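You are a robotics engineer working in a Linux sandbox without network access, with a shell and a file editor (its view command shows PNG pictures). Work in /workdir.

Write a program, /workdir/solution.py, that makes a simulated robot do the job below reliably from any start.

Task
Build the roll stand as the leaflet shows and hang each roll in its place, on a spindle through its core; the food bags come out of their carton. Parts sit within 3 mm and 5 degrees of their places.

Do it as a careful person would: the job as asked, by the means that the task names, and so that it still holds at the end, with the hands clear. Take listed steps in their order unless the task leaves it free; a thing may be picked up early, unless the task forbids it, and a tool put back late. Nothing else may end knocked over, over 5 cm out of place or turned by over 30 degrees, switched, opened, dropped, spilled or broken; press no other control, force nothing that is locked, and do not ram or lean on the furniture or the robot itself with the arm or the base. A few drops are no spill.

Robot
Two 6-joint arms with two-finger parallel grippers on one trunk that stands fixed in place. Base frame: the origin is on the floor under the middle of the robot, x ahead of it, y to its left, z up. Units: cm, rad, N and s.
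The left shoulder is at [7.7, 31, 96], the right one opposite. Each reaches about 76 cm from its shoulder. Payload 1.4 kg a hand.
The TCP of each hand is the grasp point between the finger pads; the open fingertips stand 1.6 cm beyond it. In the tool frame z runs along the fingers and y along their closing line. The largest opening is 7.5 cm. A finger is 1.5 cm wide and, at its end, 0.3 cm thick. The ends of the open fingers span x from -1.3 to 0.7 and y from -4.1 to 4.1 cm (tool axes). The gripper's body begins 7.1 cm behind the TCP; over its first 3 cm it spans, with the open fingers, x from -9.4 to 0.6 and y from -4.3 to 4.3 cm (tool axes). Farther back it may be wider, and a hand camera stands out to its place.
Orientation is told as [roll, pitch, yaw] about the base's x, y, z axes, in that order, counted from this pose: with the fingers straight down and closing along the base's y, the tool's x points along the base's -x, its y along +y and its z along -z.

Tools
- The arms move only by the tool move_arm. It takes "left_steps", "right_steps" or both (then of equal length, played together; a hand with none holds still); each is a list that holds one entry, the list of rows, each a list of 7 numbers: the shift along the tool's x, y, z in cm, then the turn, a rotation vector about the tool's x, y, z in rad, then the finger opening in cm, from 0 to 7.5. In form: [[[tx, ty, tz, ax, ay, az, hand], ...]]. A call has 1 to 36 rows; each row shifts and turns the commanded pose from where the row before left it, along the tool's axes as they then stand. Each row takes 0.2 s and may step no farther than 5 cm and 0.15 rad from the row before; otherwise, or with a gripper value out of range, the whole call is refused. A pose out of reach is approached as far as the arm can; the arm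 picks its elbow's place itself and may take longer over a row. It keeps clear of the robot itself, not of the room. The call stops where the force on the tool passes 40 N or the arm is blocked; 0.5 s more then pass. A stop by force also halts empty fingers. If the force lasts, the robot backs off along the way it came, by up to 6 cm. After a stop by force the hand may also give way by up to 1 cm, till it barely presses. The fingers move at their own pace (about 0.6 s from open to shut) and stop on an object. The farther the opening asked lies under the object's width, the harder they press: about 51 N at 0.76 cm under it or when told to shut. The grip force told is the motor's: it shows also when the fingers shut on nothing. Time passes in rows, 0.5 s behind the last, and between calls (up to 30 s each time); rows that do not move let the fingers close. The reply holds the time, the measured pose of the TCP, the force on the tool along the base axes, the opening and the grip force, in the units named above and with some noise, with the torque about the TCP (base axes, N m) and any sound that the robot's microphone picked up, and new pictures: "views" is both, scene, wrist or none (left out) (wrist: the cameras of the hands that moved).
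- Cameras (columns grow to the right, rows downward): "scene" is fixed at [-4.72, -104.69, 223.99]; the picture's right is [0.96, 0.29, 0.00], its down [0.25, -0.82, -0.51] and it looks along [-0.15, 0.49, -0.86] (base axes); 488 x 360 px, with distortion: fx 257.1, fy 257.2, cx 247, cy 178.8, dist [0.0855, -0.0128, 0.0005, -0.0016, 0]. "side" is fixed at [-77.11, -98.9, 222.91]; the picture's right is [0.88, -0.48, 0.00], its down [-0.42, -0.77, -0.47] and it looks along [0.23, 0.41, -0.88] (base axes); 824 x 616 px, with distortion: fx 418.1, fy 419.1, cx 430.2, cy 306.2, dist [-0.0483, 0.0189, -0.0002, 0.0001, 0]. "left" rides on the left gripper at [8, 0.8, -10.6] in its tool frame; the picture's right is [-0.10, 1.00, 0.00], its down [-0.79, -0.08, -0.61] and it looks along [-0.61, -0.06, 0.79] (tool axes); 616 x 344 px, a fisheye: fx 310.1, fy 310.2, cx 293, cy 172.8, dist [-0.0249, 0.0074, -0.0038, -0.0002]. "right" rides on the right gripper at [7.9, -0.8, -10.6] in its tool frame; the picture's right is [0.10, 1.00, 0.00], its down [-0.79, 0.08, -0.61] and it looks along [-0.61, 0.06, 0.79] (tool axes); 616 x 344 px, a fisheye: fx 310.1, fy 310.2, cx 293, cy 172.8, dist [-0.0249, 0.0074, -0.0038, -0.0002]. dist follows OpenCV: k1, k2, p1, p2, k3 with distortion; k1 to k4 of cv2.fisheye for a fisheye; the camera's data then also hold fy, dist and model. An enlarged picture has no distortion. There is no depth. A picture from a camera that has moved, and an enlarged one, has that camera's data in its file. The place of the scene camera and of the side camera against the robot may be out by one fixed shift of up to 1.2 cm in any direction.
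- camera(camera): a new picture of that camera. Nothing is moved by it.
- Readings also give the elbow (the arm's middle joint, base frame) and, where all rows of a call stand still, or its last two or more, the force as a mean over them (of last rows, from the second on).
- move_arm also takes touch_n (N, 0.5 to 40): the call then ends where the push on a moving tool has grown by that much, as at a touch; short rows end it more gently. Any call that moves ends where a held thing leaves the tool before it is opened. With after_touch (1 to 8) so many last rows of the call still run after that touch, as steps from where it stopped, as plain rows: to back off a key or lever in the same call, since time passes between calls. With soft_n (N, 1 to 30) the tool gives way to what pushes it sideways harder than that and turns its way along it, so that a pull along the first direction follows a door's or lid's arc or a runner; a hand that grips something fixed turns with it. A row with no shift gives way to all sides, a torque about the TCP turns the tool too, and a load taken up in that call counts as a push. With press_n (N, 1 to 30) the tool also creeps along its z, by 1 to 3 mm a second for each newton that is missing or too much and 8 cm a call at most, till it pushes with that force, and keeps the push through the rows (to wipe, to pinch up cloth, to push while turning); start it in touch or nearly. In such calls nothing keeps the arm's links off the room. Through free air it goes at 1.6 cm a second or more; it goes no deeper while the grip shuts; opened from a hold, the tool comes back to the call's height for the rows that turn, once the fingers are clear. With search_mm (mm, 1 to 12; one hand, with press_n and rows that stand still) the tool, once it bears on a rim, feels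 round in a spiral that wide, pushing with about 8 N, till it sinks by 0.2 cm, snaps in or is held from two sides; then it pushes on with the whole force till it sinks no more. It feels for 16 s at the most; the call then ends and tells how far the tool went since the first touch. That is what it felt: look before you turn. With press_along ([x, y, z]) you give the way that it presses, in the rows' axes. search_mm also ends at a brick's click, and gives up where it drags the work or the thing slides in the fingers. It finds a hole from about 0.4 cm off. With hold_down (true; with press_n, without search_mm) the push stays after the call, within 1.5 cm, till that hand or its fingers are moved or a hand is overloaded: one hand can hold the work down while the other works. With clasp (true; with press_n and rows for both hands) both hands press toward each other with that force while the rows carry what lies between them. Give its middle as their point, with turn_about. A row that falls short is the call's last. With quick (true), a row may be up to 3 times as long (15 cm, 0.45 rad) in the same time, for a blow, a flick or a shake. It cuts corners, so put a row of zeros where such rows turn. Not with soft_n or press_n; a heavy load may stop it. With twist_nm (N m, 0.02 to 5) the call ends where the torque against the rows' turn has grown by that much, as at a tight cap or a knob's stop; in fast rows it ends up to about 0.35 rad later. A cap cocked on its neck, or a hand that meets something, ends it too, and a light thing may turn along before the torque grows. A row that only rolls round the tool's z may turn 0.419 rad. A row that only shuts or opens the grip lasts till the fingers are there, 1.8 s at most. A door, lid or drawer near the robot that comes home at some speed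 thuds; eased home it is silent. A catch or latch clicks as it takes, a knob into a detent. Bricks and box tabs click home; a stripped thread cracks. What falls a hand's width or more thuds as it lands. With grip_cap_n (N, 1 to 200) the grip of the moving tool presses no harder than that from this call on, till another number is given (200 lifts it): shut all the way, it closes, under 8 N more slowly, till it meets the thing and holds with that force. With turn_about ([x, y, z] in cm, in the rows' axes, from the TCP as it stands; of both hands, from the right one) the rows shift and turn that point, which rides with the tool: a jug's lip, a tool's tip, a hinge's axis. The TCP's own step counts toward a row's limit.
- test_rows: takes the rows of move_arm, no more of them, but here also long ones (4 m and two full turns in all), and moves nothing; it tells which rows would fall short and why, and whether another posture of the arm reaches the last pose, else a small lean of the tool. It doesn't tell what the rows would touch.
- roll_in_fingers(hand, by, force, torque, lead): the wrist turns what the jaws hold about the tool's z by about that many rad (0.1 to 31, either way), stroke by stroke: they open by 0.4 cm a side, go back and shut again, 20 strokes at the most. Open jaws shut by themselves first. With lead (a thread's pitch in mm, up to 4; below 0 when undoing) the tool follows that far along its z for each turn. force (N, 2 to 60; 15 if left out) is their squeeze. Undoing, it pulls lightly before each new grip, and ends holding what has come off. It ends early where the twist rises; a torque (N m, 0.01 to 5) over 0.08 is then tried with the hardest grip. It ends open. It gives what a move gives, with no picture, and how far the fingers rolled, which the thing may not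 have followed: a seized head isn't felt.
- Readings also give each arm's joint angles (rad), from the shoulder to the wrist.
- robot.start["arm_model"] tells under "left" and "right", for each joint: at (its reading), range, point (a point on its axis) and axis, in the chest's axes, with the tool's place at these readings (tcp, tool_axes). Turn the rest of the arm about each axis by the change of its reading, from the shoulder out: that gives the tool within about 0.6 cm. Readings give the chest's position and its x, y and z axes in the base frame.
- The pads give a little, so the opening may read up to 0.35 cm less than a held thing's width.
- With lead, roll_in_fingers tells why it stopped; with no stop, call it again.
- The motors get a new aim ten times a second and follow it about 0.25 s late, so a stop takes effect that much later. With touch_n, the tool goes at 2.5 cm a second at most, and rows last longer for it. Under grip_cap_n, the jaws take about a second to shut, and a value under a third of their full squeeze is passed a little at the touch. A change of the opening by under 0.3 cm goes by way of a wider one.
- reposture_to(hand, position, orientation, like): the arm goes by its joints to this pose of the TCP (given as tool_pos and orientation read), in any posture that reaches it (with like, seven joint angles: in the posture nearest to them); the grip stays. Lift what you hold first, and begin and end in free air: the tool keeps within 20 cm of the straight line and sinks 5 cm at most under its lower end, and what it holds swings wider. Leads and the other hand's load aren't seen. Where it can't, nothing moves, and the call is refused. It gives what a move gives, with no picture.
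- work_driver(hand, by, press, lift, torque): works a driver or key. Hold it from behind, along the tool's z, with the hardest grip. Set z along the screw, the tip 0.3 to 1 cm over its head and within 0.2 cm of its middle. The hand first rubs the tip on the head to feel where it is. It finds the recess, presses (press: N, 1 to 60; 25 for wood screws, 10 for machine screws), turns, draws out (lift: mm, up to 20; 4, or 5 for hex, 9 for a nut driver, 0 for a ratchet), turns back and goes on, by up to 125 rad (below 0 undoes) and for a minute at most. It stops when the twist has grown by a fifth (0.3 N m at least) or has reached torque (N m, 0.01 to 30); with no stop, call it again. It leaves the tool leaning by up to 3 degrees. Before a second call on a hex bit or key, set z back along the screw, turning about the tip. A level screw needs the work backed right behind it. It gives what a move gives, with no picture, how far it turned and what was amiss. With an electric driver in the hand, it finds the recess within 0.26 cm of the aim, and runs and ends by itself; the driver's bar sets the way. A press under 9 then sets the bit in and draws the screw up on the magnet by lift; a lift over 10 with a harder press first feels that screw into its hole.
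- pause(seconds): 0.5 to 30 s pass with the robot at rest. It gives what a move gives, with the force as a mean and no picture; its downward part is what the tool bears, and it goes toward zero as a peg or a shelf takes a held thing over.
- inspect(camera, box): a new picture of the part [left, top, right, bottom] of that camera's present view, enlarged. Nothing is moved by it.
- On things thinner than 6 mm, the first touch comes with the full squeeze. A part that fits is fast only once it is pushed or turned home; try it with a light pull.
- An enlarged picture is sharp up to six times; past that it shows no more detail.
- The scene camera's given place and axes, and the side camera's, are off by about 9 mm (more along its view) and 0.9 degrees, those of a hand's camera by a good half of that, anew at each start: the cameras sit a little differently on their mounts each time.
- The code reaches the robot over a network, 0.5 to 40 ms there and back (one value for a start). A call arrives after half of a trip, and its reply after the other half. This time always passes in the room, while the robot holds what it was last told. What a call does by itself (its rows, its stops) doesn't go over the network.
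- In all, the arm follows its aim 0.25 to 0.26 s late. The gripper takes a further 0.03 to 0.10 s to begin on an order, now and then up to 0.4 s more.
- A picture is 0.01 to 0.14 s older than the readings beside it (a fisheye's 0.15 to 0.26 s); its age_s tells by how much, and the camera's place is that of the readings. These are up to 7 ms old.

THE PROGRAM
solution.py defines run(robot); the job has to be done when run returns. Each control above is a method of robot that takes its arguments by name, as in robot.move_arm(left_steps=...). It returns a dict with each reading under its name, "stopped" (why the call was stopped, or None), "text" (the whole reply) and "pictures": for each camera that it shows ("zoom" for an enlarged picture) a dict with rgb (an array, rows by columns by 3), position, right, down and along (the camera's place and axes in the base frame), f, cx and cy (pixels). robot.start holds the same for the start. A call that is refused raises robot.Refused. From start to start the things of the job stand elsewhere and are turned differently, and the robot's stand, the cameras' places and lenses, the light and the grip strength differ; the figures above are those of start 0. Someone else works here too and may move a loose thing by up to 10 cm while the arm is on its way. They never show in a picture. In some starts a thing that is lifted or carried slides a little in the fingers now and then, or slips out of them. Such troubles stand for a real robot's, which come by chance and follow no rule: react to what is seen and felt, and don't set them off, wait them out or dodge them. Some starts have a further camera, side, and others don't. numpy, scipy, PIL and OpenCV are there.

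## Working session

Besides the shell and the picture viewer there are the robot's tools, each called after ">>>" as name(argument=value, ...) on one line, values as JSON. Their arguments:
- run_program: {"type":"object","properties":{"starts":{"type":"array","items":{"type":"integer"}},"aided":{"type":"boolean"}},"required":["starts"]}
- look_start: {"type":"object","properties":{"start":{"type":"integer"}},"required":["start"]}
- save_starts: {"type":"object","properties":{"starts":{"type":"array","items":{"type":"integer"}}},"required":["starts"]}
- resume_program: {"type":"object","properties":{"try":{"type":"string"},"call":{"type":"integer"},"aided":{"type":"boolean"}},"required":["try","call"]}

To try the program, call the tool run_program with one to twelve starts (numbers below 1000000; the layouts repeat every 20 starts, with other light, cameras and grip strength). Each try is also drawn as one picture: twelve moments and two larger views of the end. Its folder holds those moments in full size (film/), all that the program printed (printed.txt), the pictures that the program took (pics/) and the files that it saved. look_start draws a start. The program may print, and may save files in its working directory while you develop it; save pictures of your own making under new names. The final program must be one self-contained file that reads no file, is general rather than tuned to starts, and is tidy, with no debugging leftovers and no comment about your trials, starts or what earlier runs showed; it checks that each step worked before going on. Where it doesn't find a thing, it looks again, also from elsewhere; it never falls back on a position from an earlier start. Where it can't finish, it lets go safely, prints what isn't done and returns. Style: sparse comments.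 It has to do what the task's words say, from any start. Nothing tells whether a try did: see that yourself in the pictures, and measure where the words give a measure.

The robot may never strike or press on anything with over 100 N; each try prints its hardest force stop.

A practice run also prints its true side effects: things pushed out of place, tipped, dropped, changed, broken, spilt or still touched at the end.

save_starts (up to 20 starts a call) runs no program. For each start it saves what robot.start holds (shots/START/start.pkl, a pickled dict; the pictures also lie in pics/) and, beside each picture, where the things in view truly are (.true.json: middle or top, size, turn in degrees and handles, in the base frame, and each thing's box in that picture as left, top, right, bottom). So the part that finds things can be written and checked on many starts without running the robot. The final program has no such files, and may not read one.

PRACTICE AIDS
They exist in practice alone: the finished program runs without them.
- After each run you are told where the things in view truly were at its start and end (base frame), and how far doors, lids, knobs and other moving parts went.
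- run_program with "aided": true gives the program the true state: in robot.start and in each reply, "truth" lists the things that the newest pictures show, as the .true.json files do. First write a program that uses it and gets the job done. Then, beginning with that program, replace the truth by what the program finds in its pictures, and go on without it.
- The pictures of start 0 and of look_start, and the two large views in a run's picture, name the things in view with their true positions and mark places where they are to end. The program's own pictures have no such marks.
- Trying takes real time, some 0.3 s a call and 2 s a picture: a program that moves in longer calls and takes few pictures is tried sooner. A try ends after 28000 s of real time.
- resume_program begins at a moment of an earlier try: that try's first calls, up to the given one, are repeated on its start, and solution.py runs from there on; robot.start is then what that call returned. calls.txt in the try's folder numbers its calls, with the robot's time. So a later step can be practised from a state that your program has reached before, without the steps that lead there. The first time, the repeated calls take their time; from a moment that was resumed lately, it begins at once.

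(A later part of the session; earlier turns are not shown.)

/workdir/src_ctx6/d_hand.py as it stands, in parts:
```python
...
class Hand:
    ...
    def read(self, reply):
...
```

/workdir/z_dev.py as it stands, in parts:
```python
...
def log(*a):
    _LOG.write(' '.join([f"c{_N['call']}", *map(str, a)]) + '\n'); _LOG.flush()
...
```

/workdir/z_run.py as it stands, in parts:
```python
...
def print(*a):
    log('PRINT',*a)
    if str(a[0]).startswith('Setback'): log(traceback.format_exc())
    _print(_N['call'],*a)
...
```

View /workdir/v/m.png

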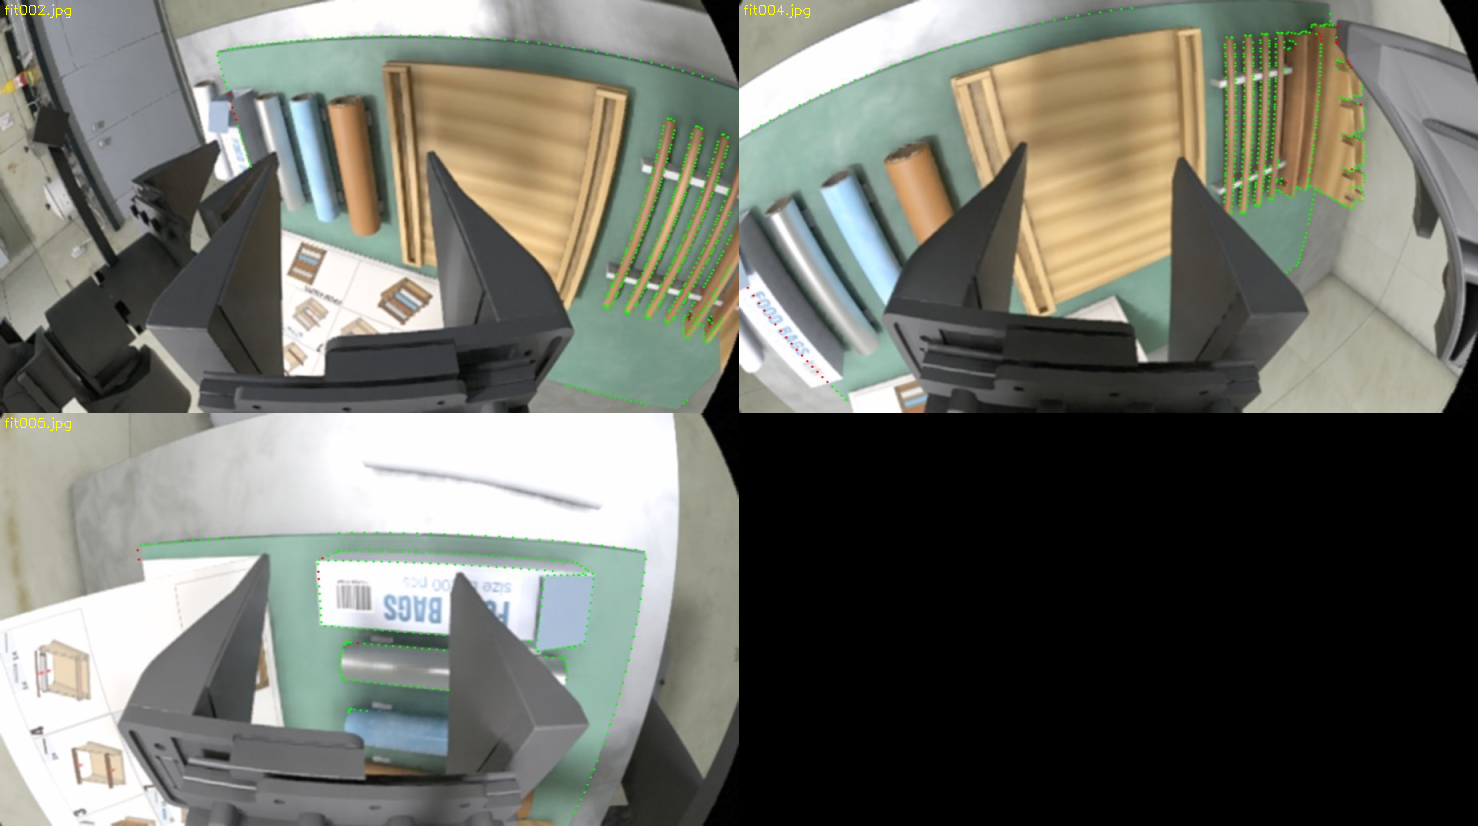

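```bash
cd /workdir && for s in 2 5 8 9 10 14 16 19; do python3 - <<E
import re
best=0;o=[]
L=open('runs/023_start$s/log.txt').read().split('\n')
for i,l in enumerate(L):
    if ' find ' in l or ' scan ' in l: best=0
    if 'try_place' in l: best=max(best,float(L[i+1].split()[2]))
    if 'FOUND' in l: o.append(f"{l.split()[2][:3]}{best}")
print($s,*o)
E
done; python3 lg.py 023_start5 2 168 193 | grep "fit\|silver\|spindle\|slide\|audit" | cut -c1-130 | tail -32
```

```text
2 bas0.93 car0.64 sil0.74 bro0.92 blu0.8 whi0.85 spi0.95
5 bas0.92 car0.64 sil0.66 bro0.94 blu0.77 whi0.99 spi0.96 blu1.0
8 bas0.96 car0.88 sil0.71 bro0.93 blu0.87 whi0.63 blu0.94 spi1.0
9 bas0.93 car0.7 sil0.72 bro0.99 blu0.75 whi0.9
10 bas0.97 car0.64 sil0.64 bro0.92 blu0.83 whi0.9
14 bas0.88 car0.68 sil0.62 bro0.93 blu0.72 whi0.83
16 bas0.96 car0.66 sil0.81 bro0.93 blu0.89 whi0.87
19 bas0.94 car0.67 sil0.91 bro0.98 blu0.95 whi0.91 pan0.81
168 hang right silver roll
173 fit37 0.7s 347:0.94 375:0.93
173 *silver (-0.16,-0.01,0|0,-0.3,0.2) 91:0.74 38:0.66
173 =SEEN silver (8,2.3,14.7) tilt 22 h 4.9 err (-0.1,-0.1,0.1|0.0)
173 =SEEN spindle (8.1,2.5,14) tilt 67 h 1.9 err (-0.1,-0.1,0.2|-0.2)
175 slide right (51.9,3,85.8|-155,22,-85) ->  off (0.21,0.04,0.45|0.2,-0.2,-0.1) F 2,1,-1 w 3.51
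177 fit38 0.9s 332:0.86 401:0.92
177 *spindle (0.17,0,-0.03|0,0.1,0) 20:0.80 9:1.00
177 *silver (0.06,-0.01,0.03|0,-0.4,0) 70:0.66 32:0.59
177 =SEEN silver (8.2,2.4,11.1) tilt 23 h 5.0 err (-0.1,-0.1,0.2|0.0)
177 =SEEN spindle (8,2.6,10.7) tilt 75 h 1.5 err (0,0,0|0.1)
177 slide right (51.9,3.4,85.8|-155,21,-85) ->  off (0.15,-0.03,0.55|0.4,-0.3,0) F -2,-2,0 w 3.51
178 slide right (52.1,3.3,87.5|-155,22,-85) ->  off (0.09,0.03,0.16|0,0.1,0) F -1,-1,-3 w 3.51
181 slide right (51.9,3.1,85.8|-155,21,-85) ->  off (0.24,-0.06,0.44|0.3,-0.2,-0.1) F 2,2,1 w 3.51
183 fit39 0.9s 332:0.85 390:0.93
183 *spindle (0.15,0,-0.03|0,0.1,0) 17:0.81 7:0.86
183 *silver (-0.01,0,0.02|0,-0.2,0) 67:0.66 29:0.59
183 =SEEN silver (8.3,2.4,11) tilt 23 h 5.0 err (-0.1,0,0.2|0.0)
183 =SEEN spindle (8,2.5,10.7) tilt 45 h 1.7 err (0,0,0|0.1)
188 slide right (51.9,3.2,85.1|-155,21,-85) ->  off (0.03,-0.07,0.18|-0.1,0.1,0.1) F 0,0,-1 w 3.51
189 RELEASE silver (8.43,-0.07,10.32|-0.1,0.2,90.1) F 0,0,-1
191 slide right (50,3.2,89.9|-155,21,-85) ->  off (0.29,0.32,0.65|0.8,-0.9,0.7) F 0,-1,-2 w 4.51
192 audit silver roll
193 fit40 1.2s 401:0.96 457:0.91
193 *spindle (0.01,-0.01,0.03|0,-0.1,0) 21:0.98 10:1.00
193 *silver (-0.03,0,0.1|0,0.3,0.2) 82:0.72 28:0.75
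193 =SEEN silver (8,2.3,10) tilt 8 h 4.0 err (0,-0.1,0.2|0.3)
193 =SEEN spindle (8.1,2.5,10.7) tilt 45 h 1.7 err (-0.1,0,0.1|0.1)
```

```bash
cd /workdir && python3 lg.py 023_start5 2 246 281 | grep "fit\|spindle\|slide\|audit\|go " | cut -c1-130 | head -50
```

```text
246 go right (46.3,1.7,90.4|-174,22,-93)
248 go left (51.8,22.4,95.7|159,17,137) ->  off (0.01,0.16,0.23|0,-0.1,0.1) F -6,3,-2 w 4.66
251 fit50 1.0s 413:0.94 642:0.87
251 =SEEN spindle (2.4,2.8,12.8) tilt 14 h 1.5 err (0,0,0.1|-0.2)
253 slide right (46.2,1.6,84.8|-174,22,-92) ->  off (0.17,-0.08,0.31|0.3,-0.4,-0.1) F -7,-5,-1 w 4.28
255 fit51 1.3s 363:0.91 592:0.83
255 *spindle (0.09,0.02,-0.08|0,0.2,0.1) 19:0.53 11:0.27
255 fit52 1.2s 360:0.92 600:0.84
255 *spindle (0.05,0.01,-0.16|0,0.2,0) 19:0.53 11:0.39
255 =TRUE spindle (2.4,2.6,9.5) tilt 15 h 1.4 err (0,-0.1,0.1|-0.0)
255 slide right (46.3,1.5,89.4|-173,22,-92) ->  off (0.11,-0.18,-0.17|0.1,0,-0.1) F -7,-4,-4 w 4.28
260 fit53 1.0s 426:0.94 657:0.86
260 *spindle (0.02,0.06,-0.02|0,0.1,0.3) 29:0.66 13:0.47
260 =SEEN spindle (2.2,2.9,13.1) tilt 13 h 1.5 err (0,0,0.1|0.4)
263 slide right (46.2,1.5,84.8|-174,22,-92) ->  off (0.12,0.11,0.38|0.3,-0.3,0) F 0,0,0 w 4.28
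265 fit54 1.3s 362:0.91 592:0.83
265 *spindle (0.03,0.01,-0.05|0,0.1,0) 20:0.43 11:0.27
265 fit55 1.2s 361:0.91 589:0.84
265 *spindle (-0.4,0.01,-0.27|0,0.3,-0.6) 18:0.75 10:0.77
265 =SEEN spindle (2.4,2.7,9.5) tilt 15 h 1.4 err (0,-0.5,-0.2|-0.6)
265 slide right (46.2,1.4,84.8|-174,22,-92) ->  off (0.04,-0.09,-0.19|0.2,-0.1,-0.3) F -7,-3,-3 w 4.28
266 slide right (46.3,1.4,85.8|-173,22,-92) ->  off (0.08,-0.04,0.01|0.1,-0.1,0) F -2,-1,-3 w 4.28
269 slide right (46.3,1.6,84.8|-174,22,-92) ->  off (0.13,0.04,0.19|0.3,-0.4,0) F 1,0,0 w 4.28
271 fit56 1.2s 358:0.90 591:0.85
271 *spindle (-0.08,-0.03,0.04|0,-0.2,-0.2) 18:0.62 9:0.65
271 =SEEN spindle (2.5,2.7,9.5) tilt 15 h 1.4 err (-0.1,-0.2,0.2|-0.2)
274 slide right (46.2,1.8,84.2|-174,22,-92) ->  off (0.05,-0.16,0.02|0,0.3,-0.2) F -10,-6,-2 w 4.28
275 let_go right base
277 slide right (45.8,1.6,89.2|-174,22,-92) ->  off (0.28,0.16,0.56|0.9,-0.8,0.2) F -6,-4,-3 w 5.28
278 audit brown roll
279 fit57 1.3s 714:0.83 496:0.91
279 *spindle (0.27,-0.04,-0.03|0,0.1,0.2) 27:0.78 18:0.85
279 =SEEN spindle (2.5,2.7,9.5) tilt 15 h 1.4 err (-0.1,0.1,0.2|0.0)
279 go left (40.2,21.6,92|178,10,-132) ->  off (-0.05,-0.07,-0.05|0.2,0.3,-0.1) F -5,2,-1 w 4.66
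281 fit58 0.9s 389:0.88 503:0.90
281 *spindle (-0.09,0,0.03|0,-0.1,0) 18:0.95 11:0.90
281 =SEEN spindle (2.5,2.7,9.5) tilt 15 h 1.4 err (-0.1,0,0.2|0.1)
```

```bash
cd /workdir && ls && wc -l src/*.py
```

```text
base0.py
build.sh
calfit.pkl
coll.pkl
dev.py
dry.sh
ed.py
fing.pkl
kin.py
lay.py
lg.py
log.txt
meas.py
mont.py
pics
plot.py
reach.py
runs
shots
smoke.py
solution.py
src
src_ctx4
src_ctx5
src_ctx6
start0
t_base.py
t_board.py
t_cal.py
t_cam.py
t_col.py
t_coll.py
t_coll2.py
t_det.py
t_err.py
t_f2.py
t_f3.py
t_f4.py
t_fing.py
t_fit.py
t_fr.py
t_gap.py
t_gap2.py
t_h1.py
t_job.py
t_kin.py
t_mos.py
t_p.py
t_p2.py
t_p3.py
t_park.py
t_plat.py
t_reach.py
t_roll.py
t_x.py
t_z.py
t_z2.py
tab.py
tab2.py
v
z_coll.py
z_coll2.py
z_dev.py
z_ins.py
z_run.py
z_survey.py
z_zoom.py
zm.py
   190 src/a_math.py
   203 src/b_shapes.py
   302 src/c_vision.py
   142 src/d_hand.py
   228 src/e_cell.py
   415 src/f_sight.py
   315 src/g_skills.py
   164 src/h_job.py
   290 src/i_rolls.py
   121 src/j_run.py
  2370 total
```

```bash
cd /workdir && cat src/a_math.py src/b_shapes.py
```

```text
"""Builds the roll stand and hangs the four rolls, guided by the two hand cameras.

Lengths are in cm. Poses are 4x4 matrices. A part's x runs along its length.
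"""
import copy
import itertools

import cv2
import numpy as np
from scipy.linalg import block_diag
from scipy.ndimage import gaussian_filter1d
from scipy.sparse.csgraph import dijkstra
from scipy.spatial import ConvexHull
from scipy.spatial.distance import cdist
from scipy.spatial.transform import Rotation

X, Y, Z = np.eye(3)
RANDOM = np.random.default_rng(1)
FINGERS_DOWN = np.diag([-1.0, 1.0, -1.0, 1.0])


class Trouble(Exception):
    """A step that did not work out."""


def unit(v):
    return v / np.maximum(np.linalg.norm(v, axis=-1, keepdims=True), 1e-12)


def shift(x=0.0, y=0.0, z=0.0):
    """A translation; arrays give a stack of poses."""
    xyz = np.stack(np.broadcast_arrays(x, y, z), -1)
    T = np.tile(np.eye(4), xyz.shape[:-1] + (1, 1))
    T[..., :3, 3] = xyz
    return T


def along(v):
    return shift(*np.moveaxis(np.asarray(v, float), -1, 0))


def turn(axis, angle):
    """A rotation about a unit axis; an array of angles gives a stack of poses."""
    angle = np.asarray(angle, float)[..., None, None]
    K = np.zeros((4, 4))
    K[:3, :3] = np.cross(np.eye(3), axis)
    return np.eye(4) + np.sin(angle) * K + (1 - np.cos(angle)) * (K @ K)


def inv(T):
    return np.linalg.inv(T)


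def apply(T, points):
    return np.asarray(points, float) @ np.swapaxes(T[..., :3, :3], -1, -2) + (
        T[..., None, :3, 3] if T.ndim > 2 else T[:3, 3])


def nudge(T, d):
    """T shifted by d[:3] and turned by d[3:] about its own origin, in its own axes."""
    d = np.asarray(d, float)
    D = along(d[..., :3])
    D[..., :3, :3] = Rotation.from_rotvec(d[..., 3:].reshape(-1, 3)).as_matrix().reshape(D[..., :3, :3].shape)
    return T @ D


def offset(A, B):
    """The d for which nudge(A, d) is B."""
    D = inv(A) @ B
    spin = Rotation.from_matrix(D[..., :3, :3].reshape(-1, 3, 3)).as_rotvec()
    return np.concatenate([D[..., :3, 3], spin.reshape(D[..., :3, 3].shape)], -1)


def apart(A, B, lever=15.0):
    """About how far a point at the lever's end goes from one pose to the other."""
    d = offset(A, B)
    return np.linalg.norm(d[..., :3], axis=-1) + lever * np.linalg.norm(d[..., 3:], axis=-1)


def line(*poses, step=1.0):
    """Poses along straight lines through the given ones."""
    legs = [nudge(A, np.linspace(0, 1, int(apart(A, B) / step) + 2)[1:, None] * offset(A, B))
            for A, B in zip(poses, poses[1:])]
    return np.concatenate([poses[0][None]] + legs)


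def raised(T, height):
    return shift(z=height) @ T


def flat_pose(x, y, z, yaw):
    return shift(x, y, z) @ turn(Z, yaw)


def pointing(v):
    """The rotation that takes x along v and leaves y level."""
    return turn(Z, np.arctan2(v[1], v[0])) @ turn(Y, -np.arctan2(v[2], np.hypot(v[0], v[1])))


def unspun(T):
    """A pose turned about its x till its y is level."""
    return along(T[:3, 3]) @ pointing(T[:3, 0])


def heading(T):
    return np.arctan2(T[..., 1, 0], T[..., 0, 0])


def wrap(angle):
    return (angle + np.pi) % (2 * np.pi) - np.pi


def grid(*axes):
    """All combinations of the given values, one array for each axis."""
    return [a.ravel() for a in np.meshgrid(*axes, indexing="ij")]


def best_of(choices):
    return max(choices, key=lambda choice: choice[0])


def climb(score, widths, first=1800, rounds=9):
    """The point of highest score within these widths about zero, by random search."""
    tries = RANDOM.uniform(-1, 1, (first, len(widths))) * widths
    for k in range(rounds):
        scores = np.concatenate([score(some) for some in np.array_split(tries, len(tries) // 300)])
        best = tries[np.argsort(-scores)[:20]]
        tries = np.repeat(best, 30, 0) + RANDOM.normal(size=(600, len(widths))) * widths * 0.25 * 0.72 ** k
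        tries = np.vstack([best, np.clip(tries, -np.array(widths), widths)])
    return best[0]


class Chain:
    """Kinematics of one arm: a yaw joint, three pitch joints and a yaw-roll wrist."""

    JOINTS = [0, 1, 3, 4, 5, 6]
    LEVEL = np.array([0, 0, np.pi / 2, 0, np.pi / 2, 0])

    def __init__(self, model, chest):
        self.at = np.array(model["at"])[self.JOINTS]
        self.limits = np.array(model["range"])[self.JOINTS]
        self.points = np.array(model["point"])[self.JOINTS] + chest
        self.axes = unit(np.array(model["axis"])[self.JOINTS])
        self.tool = shift(*(np.array(model["tcp"]) + chest))
        self.tool[:3, :3] = Rotation.from_matrix(np.array(model["tool_axes"]).T).as_matrix()
        self.tool, self.points, self.axes = self.joints(self.LEVEL)
        self.at = self.LEVEL
        self.wrist = np.array([self.points[4, 0], self.points[4, 1], self.points[5, 2]])

    def links(self, q):
        """How far each link has moved from its place at the joint angles self.at."""
        q = np.asarray(q, float)
        T, out = np.eye(4), []
        for i in range(6):
            T = T @ shift(*self.points[i]) @ turn(self.axes[i], q[..., i] - self.at[i]) @ shift(*-self.points[i])
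            out.append(T)
        return np.stack(out, axis=-3)

    def joints(self, q):
        """The tool's pose, and a point on each joint's axis with its direction."""
        L = self.links(q)
        points = np.einsum("...jab,jb->...ja", L[..., :3, :3], self.points) + L[..., :3, 3]
        return L[..., 5, :, :] @ self.tool, points, np.einsum("...jab,jb->...ja", L[..., :3, :3], self.axes)

    def pose(self, q):
        return self.links(q)[..., 5, :, :] @ self.tool

    def solve(self, T):
        """Joint angles for tool poses, and the room (rad) left to the nearest limit."""
        M = T @ inv(self.tool)
        R = M[..., :3, :3]
        w = R @ self.wrist + M[..., :3, 3] - self.points[0]
        yaw = np.arctan2(w[..., 1], w[..., 0])
        R = turn(Z, -yaw)[..., :3, :3] @ R
        side = np.arcsin(np.clip(R[..., 1, 0], -1, 1))
        pitch = np.arctan2(-R[..., 2, 0], R[..., 0, 0])
        roll = np.arctan2(-R[..., 1, 2], R[..., 1, 1])
        plane = [p[0] - 1j * p[2] for p in (*(self.points[:4] - self.points[0]), self.wrist - self.points[0])]
        upper, fore, last = np.diff(plane[1:])
        span = np.hypot(w[..., 0], w[..., 1]) - 1j * w[..., 2] - plane[1] - last * np.exp(1j * pitch)
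        bend = (abs(span) ** 2 - abs(upper) ** 2 - abs(fore) ** 2) / (2 * abs(upper) * abs(fore))
        elbow = np.arccos(np.clip(bend, -1, 1)) - np.angle(fore / upper)
        shoulder = np.angle(span / (upper + fore * np.exp(1j * elbow)))
        signs = np.sign([self.axes[i, k] for i, k in enumerate((2, 1, 1, 1, 2, 0))])
        q = self.LEVEL + signs * np.stack([yaw, shoulder, elbow, wrap(pitch - shoulder - elbow), side, roll], -1)
        return q, np.where(abs(bend) < 1, self.room(q), -abs(bend))

    def room(self, q):
        straight = 0.6 * (q[..., 2] - 0.35)
        return np.minimum(np.minimum(q - self.limits[:, 0], self.limits[:, 1] - q).min(-1), straight)


# ---------------------------------------------------------------- shapes

GREEN, WOOD, BROWN, BLUE, GREY, DARK, OTHER = range(7)

TABLE_Z, BOARD_Z = 73.5, 74.7
FLOOR, WALL_TOP, GROOVE_Y = 1.8, 2.8, 11.2
RAIL_X, RAIL_SEATS, NOTCH = 12.2, (4.5, 9.86), 1.62
SPINDLE_X, SPINDLE_SEATS = (-8.4, -2.8, 2.8, 8.4), (4.8, 6.0, 7.2, 8.4)
SPINDLE_HALF, SPINDLE_R, ROLL_HALF, CORE_R = 13.1, 0.6, 10.0, 1.3
CORE_PLAY = CORE_R - SPINDLE_R


def box(x0, x1, y0, y1, z0, z1):
    return np.array(list(itertools.product((x0, x1), (y0, y1), (z0, z1))), float)


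def slab(profile, half):
    """An (x, z) outline drawn out along y."""
    return np.array([(x, y, z) for x, z in profile for y in (-half, half)])


def rings(stations, n=20):
    a = np.arange(n) * 2 * np.pi / n
    return np.vstack([np.c_[np.full(n, x), r * np.cos(a), r * np.sin(a)] for x, r in stations])


class Shape:
    """Convex solids of known colour, with marks along their edges."""

    def __init__(self, solids, marked=True, spacing=0.6):
        self.colours = np.array([colour for _, colour in solids])
        self.boxes = np.array([(p.min(0), p.max(0)) for p, _ in solids])
        self.low, self.high = self.boxes[:, 0].min(0), self.boxes[:, 1].max(0)
        faces, edges, corners = [], [], []
        for points, _ in solids:
            hull = ConvexHull(points)
            corners += [points, points[hull.simplices].mean(1)]
            faces.append(np.unique(hull.equations.round(6), axis=0))
            for i, near in enumerate(hull.neighbors):
                for k, j in enumerate(near):
                    if i < j and hull.equations[i, :3] @ hull.equations[j, :3] < 0.93:
                        edges.append(points[np.sort(np.delete(hull.simplices[i], k))])
        most = max(map(len, faces))
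        self.planes = np.array([np.vstack([f, np.repeat(f[:1], most - len(f), 0)]) for f in faces])
        marks = []
        for a, b in edges:
            n = int(np.linalg.norm(b - a) / spacing + 0.3)
            marks += [np.r_[a + (b - a) * (k + 0.5) / n, unit(b - a)] for k in range(n)]
        marks = np.array(marks).reshape(-1, 6)
        marks = marks[np.sort(np.unique(marks[:, :3].round(2), axis=0, return_index=True)[1])]
        self.skin = np.vstack(corners[::2] + [marks[:, :3]] + corners[1::2])
        self.skin = self.skin[np.unique((self.skin / 0.9).round(), axis=0, return_index=True)[1]]
        self.edge_marks = marks if marked else marks[:0]

    def marks(self, eye):
        """Points on the edges and the edges' directions, as seen from eye."""
        return self.edge_marks[:, :3], self.edge_marks[:, 3:]

    def cast(self, eye, rays):
        """For the rays that hit: their indices, distances, colours and face normals."""
        with np.errstate(divide="ignore", invalid="ignore"):
            t = (np.array([self.low, self.high]) - eye)[:, None] / rays
            index = np.flatnonzero((t.min(0).max(1) < t.max(0).min(1)) & (t.max(0).min(1) > 0))
            rate = np.einsum("nd,skd->nsk", rays[index], self.planes[..., :3], optimize=True)
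            t = -(self.planes[..., :3] @ eye + self.planes[..., 3]) / rate
        enter = np.where(rate < 0, t, -np.inf)
        face, near = enter.argmax(2), enter.max(2)
        near[(near > np.where(rate >= 0, t, np.inf).min(2)) | (near < 0)] = np.inf
        solid = near.argmin(1)
        rows = np.arange(len(index))
        return index, near[rows, solid], self.colours[solid], self.planes[solid, face[rows, solid], :3]

    def distance(self, points):
        """Roughly how far points lie outside the shape."""
        gap = np.maximum(self.boxes[:, 0] - points[:, None], points[:, None] - self.boxes[:, 1])
        outside = np.linalg.norm(np.maximum(gap, 0), axis=2)
        planes = (np.einsum("nd,skd->nsk", points, self.planes[..., :3], optimize=True) + self.planes[..., 3]).max(2)
        return np.where(outside > 0, np.maximum(outside, planes), planes).min(1)


class Rod(Shape):
    """A roll or a spindle: round about x, its outline depends on the eye."""

    def __init__(self, half, radius, colour, taper=0.0):
        self.half, self.radius, self.end_radius, self.taper = half, radius, radius - 0.45 * taper, taper
        stations = [(-half, self.end_radius), (half, self.end_radius), (taper - half, radius), (half - taper, radius)]
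        super().__init__([(np.unique(rings(stations), axis=0), colour)], marked=False)
        self.skin = rings([(x, radius) for x in np.linspace(-half, half, 15)], 8)

    def marks(self, eye):
        along = np.linspace(-1, 1, int(self.half * 3 / min(1.0, self.radius))) * (self.half - self.taper - 0.3)
        facing = np.arctan2(eye[2], eye[1])
        spread = np.arccos(min(1.0, self.radius / np.hypot(eye[1], eye[2])))
        points = [np.c_[along, np.tile(self.radius * np.array([np.cos(a), np.sin(a)]), (len(along), 1))]
                  for a in (facing - spread, facing + spread)]
        rim = rings([(-self.half, self.end_radius), (self.half, self.end_radius)], int(8 + 12 * self.radius))
        return np.vstack(points + [rim]), np.vstack([np.tile(X, (2 * len(along), 1)), unit(np.cross(X, rim))])


def panel_top(x):
    return 8.78 + 0.2157 * x


def panel_shape():
    slots = sorted([(x, 0.46, z) for x, z in zip((-RAIL_X, RAIL_X), RAIL_SEATS)]
                   + [(x, 0.7, z) for x, z in zip(SPINDLE_X, SPINDLE_SEATS)])
    solids, foot = [], [(-14, 0.35), (-13.75, 0), (-14, panel_top(-14))]
    for x, half, seat in slots:
        a, b = x - half, x + half
        solids.append(foot + [(a, 0), (a, panel_top(a) - 0.33), (a - 0.2, panel_top(a - 0.2))])
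        solids.append([(a, 0), (b, 0), (b, seat), (a, seat)])
        foot = [(b, 0), (b, panel_top(b) - 0.25), (b + 0.2, panel_top(b + 0.2))]
    solids.append(foot + [(13.75, 0), (14, 0.35), (14, panel_top(14))])
    return Shape([(slab(s, 0.5), WOOD) for s in solids])


def rail_shape():
    a, b = GROOVE_Y - 0.57, GROOVE_Y + 0.57
    middle = [(s * x, z) for s in (-1, 1) for x, z in ((a - 0.2, 0), (a, 0.3), (a, 3.2))]
    end = [[(a, NOTCH), (b, NOTCH), (b, 3.2), (a, 3.2)], [(b, 0.3), (b + 0.2, 0), (13, 0), (13, 3.2), (b, 3.2)]]
    return Shape([(slab(middle, 0.4), BROWN)] + [(slab(p, 0.4) * (s, 1, 1), BROWN) for p in end for s in (-1, 1)])


def base_shape():
    plate, inner, outer, end = 1.55, 0.54, 1.48, 14.2
    solids = [box(-14.76, 14.76, -13.06, 13.06, 0.25, plate)]
    wall = [(inner, plate), (outer, plate), (outer, WALL_TOP), (inner + 0.18, WALL_TOP), (inner, WALL_TOP - 0.2)]
    for y, s in itertools.product((-GROOVE_Y, GROOVE_Y), (-1, 1)):
        solids.append(slab(wall, end)[:, [1, 0, 2]] * (1, s, 1) + (0, y, 0))
        solids.append(box(s * end, s * 14.76, y - outer, y + outer, plate, WALL_TOP))
    solids += [box(-end, end, y - inner, y + inner, plate, FLOOR) for y in (-GROOVE_Y, GROOVE_Y)]
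    return Shape([(s, WOOD) for s in solids])


# Where the board's racks hold the parts, across the board from the middle of the base's place.
RACK_SPINDLES, RACK_RAILS, RACK_PANELS = (17.9, 21.2, 24.5, 27.8), (31.1, 34.9), (38.7, 42.5)
CRADLES = {"brown": -18.8, "blue": -26.1, "silver": -33.4, "white": -40.7}


def rack_shape():
    gaps = [(y, 0.75) for y in RACK_SPINDLES] + [(y, 0.55) for y in RACK_RAILS] + [(y, 0.65) for y in RACK_PANELS]
    cuts = [16.4] + [y + s * half for y, half in gaps for s in (-1, 1)] + [43.9]
    return Shape([(box(x - 0.4, x + 0.4, a, b, 0, 2), GREY)
                  for x in (-7.5, 7.5) for a, b in zip(cuts[::2], cuts[1::2])], spacing=0.8)


def finger_shape(side):
    """A finger in the tool's axes with its pad at y = 0, from sections (z, far x, thickness)."""
    sections = [(1.6, -0.87, 0.27), (0.6, -1.84, 0.48), (-1.2, -2.93, 0.8), (-4.8, -6.0, 2.35), (-5.6, -9.4, 2.45),
                (-7.1, -9.4, 2.45)]
    cuts = [np.array([(x, side * y, z) for x in (far, 0.45) for y in (0.02, thick)]) for z, far, thick in sections]
    shape = Shape([(np.vstack(pair), DARK) for pair in zip(cuts, cuts[1:])], spacing=0.15)
    shape.edge_marks = shape.edge_marks[shape.edge_marks[:, 2] > -3.8]
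    return shape


def upright(radius, x, y, z0, z1):
    return rings([(z0, radius), (z1, radius)], 12)[:, [1, 2, 0]] + (x, y, 0)


def plain(colour, *solids, spacing=9.0):
    """A shape that is in the way, but whose edges are not looked for."""
    return Shape([(points, colour) for points in solids], marked=False, spacing=spacing)


BASE, PANEL, RAIL, RACK = base_shape(), panel_shape(), rail_shape(), rack_shape()
SPINDLE = Rod(SPINDLE_HALF, SPINDLE_R, BROWN, taper=0.55)
ROLLS = {"silver": Rod(ROLL_HALF, 1.75, GREY), "brown": Rod(ROLL_HALF, 2.15, BROWN),
         "blue": Rod(ROLL_HALF, 1.8, BLUE), "white": Rod(ROLL_HALF, 2.0, GREY)}
CHOCKS = plain(GREY, *[box(x - 1, x + 1, -0.25, 0.25, 0, 0.5) + (0, CRADLES[name] + side * ROLLS[name].radius, 0)
                       for name in ("brown", "blue", "silver") for x in (-7, 7) for side in (-1, 1)])
CARTON = Shape([(box(-10.75, 10.25, -2.7, 2.7, 0, 5.2), GREY),
                (slab([(-10.75, 5.2), (-6.4, 7.2), (-6.37, 7.13), (-10.6, 5.2)], 2.7), BLUE)])
BOARD = Shape([(box(-17.5, 38.5, -45, 45, -1.2, 0), GREEN)], spacing=1.2)
LEAFLET = plain(GREY, slab([(18.6, 0), (38, 0), (38, 26.5)], 21) + (0, -22, 0))
TABLE = plain(GREY, box(-21, 48, -64, 60, -5, TABLE_Z - BOARD_Z))
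WALL = plain(OTHER, box(-60, 60, 60, 70, -5, 90))
TRUNK = plain(DARK, box(-16, 16, -44, 44, 79, 85.5), upright(6, 6, 30, 85, 101), upright(6, 6, -30, 85, 101),
              upright(4, -3, 0, 85, 160))
FINGERS = {side: finger_shape(side) for side in (-1, 1)}
PALM = plain(DARK, box(-9.4, 0.6, -4.4, 4.4, -10.1, -5.9), upright(3.3, -4.4, 0, -21, -10.1), spacing=1.0)
CAMERA = plain(DARK, box(6.5, 10.3, -2.3, 2.3, -13.8, -9.6), box(-1, 8, -1.5, 1.5, -16, -12.5), spacing=1.0)


class Part:
    """A shape with its place in the room, or in the axes of the hand or part that holds it."""

    def __init__(self, name, shape, place, holder=None):
        self.name, self.shape, self.place, self.holder = name, shape, place, holder
        self.doubt, self.home = None, None

    @property
    def pose(self):
        return self.place if self.holder is None else self.holder.pose @ self.place

    def put(self, pose, holder=None):
        self.holder, self.place = holder, pose if holder is None else inv(holder.pose) @ pose

    def rides(self, other):
        """Whether this part goes along when the other part or hand moves."""
        return self is other or (self.holder is not None and self.holder.rides(other))
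```

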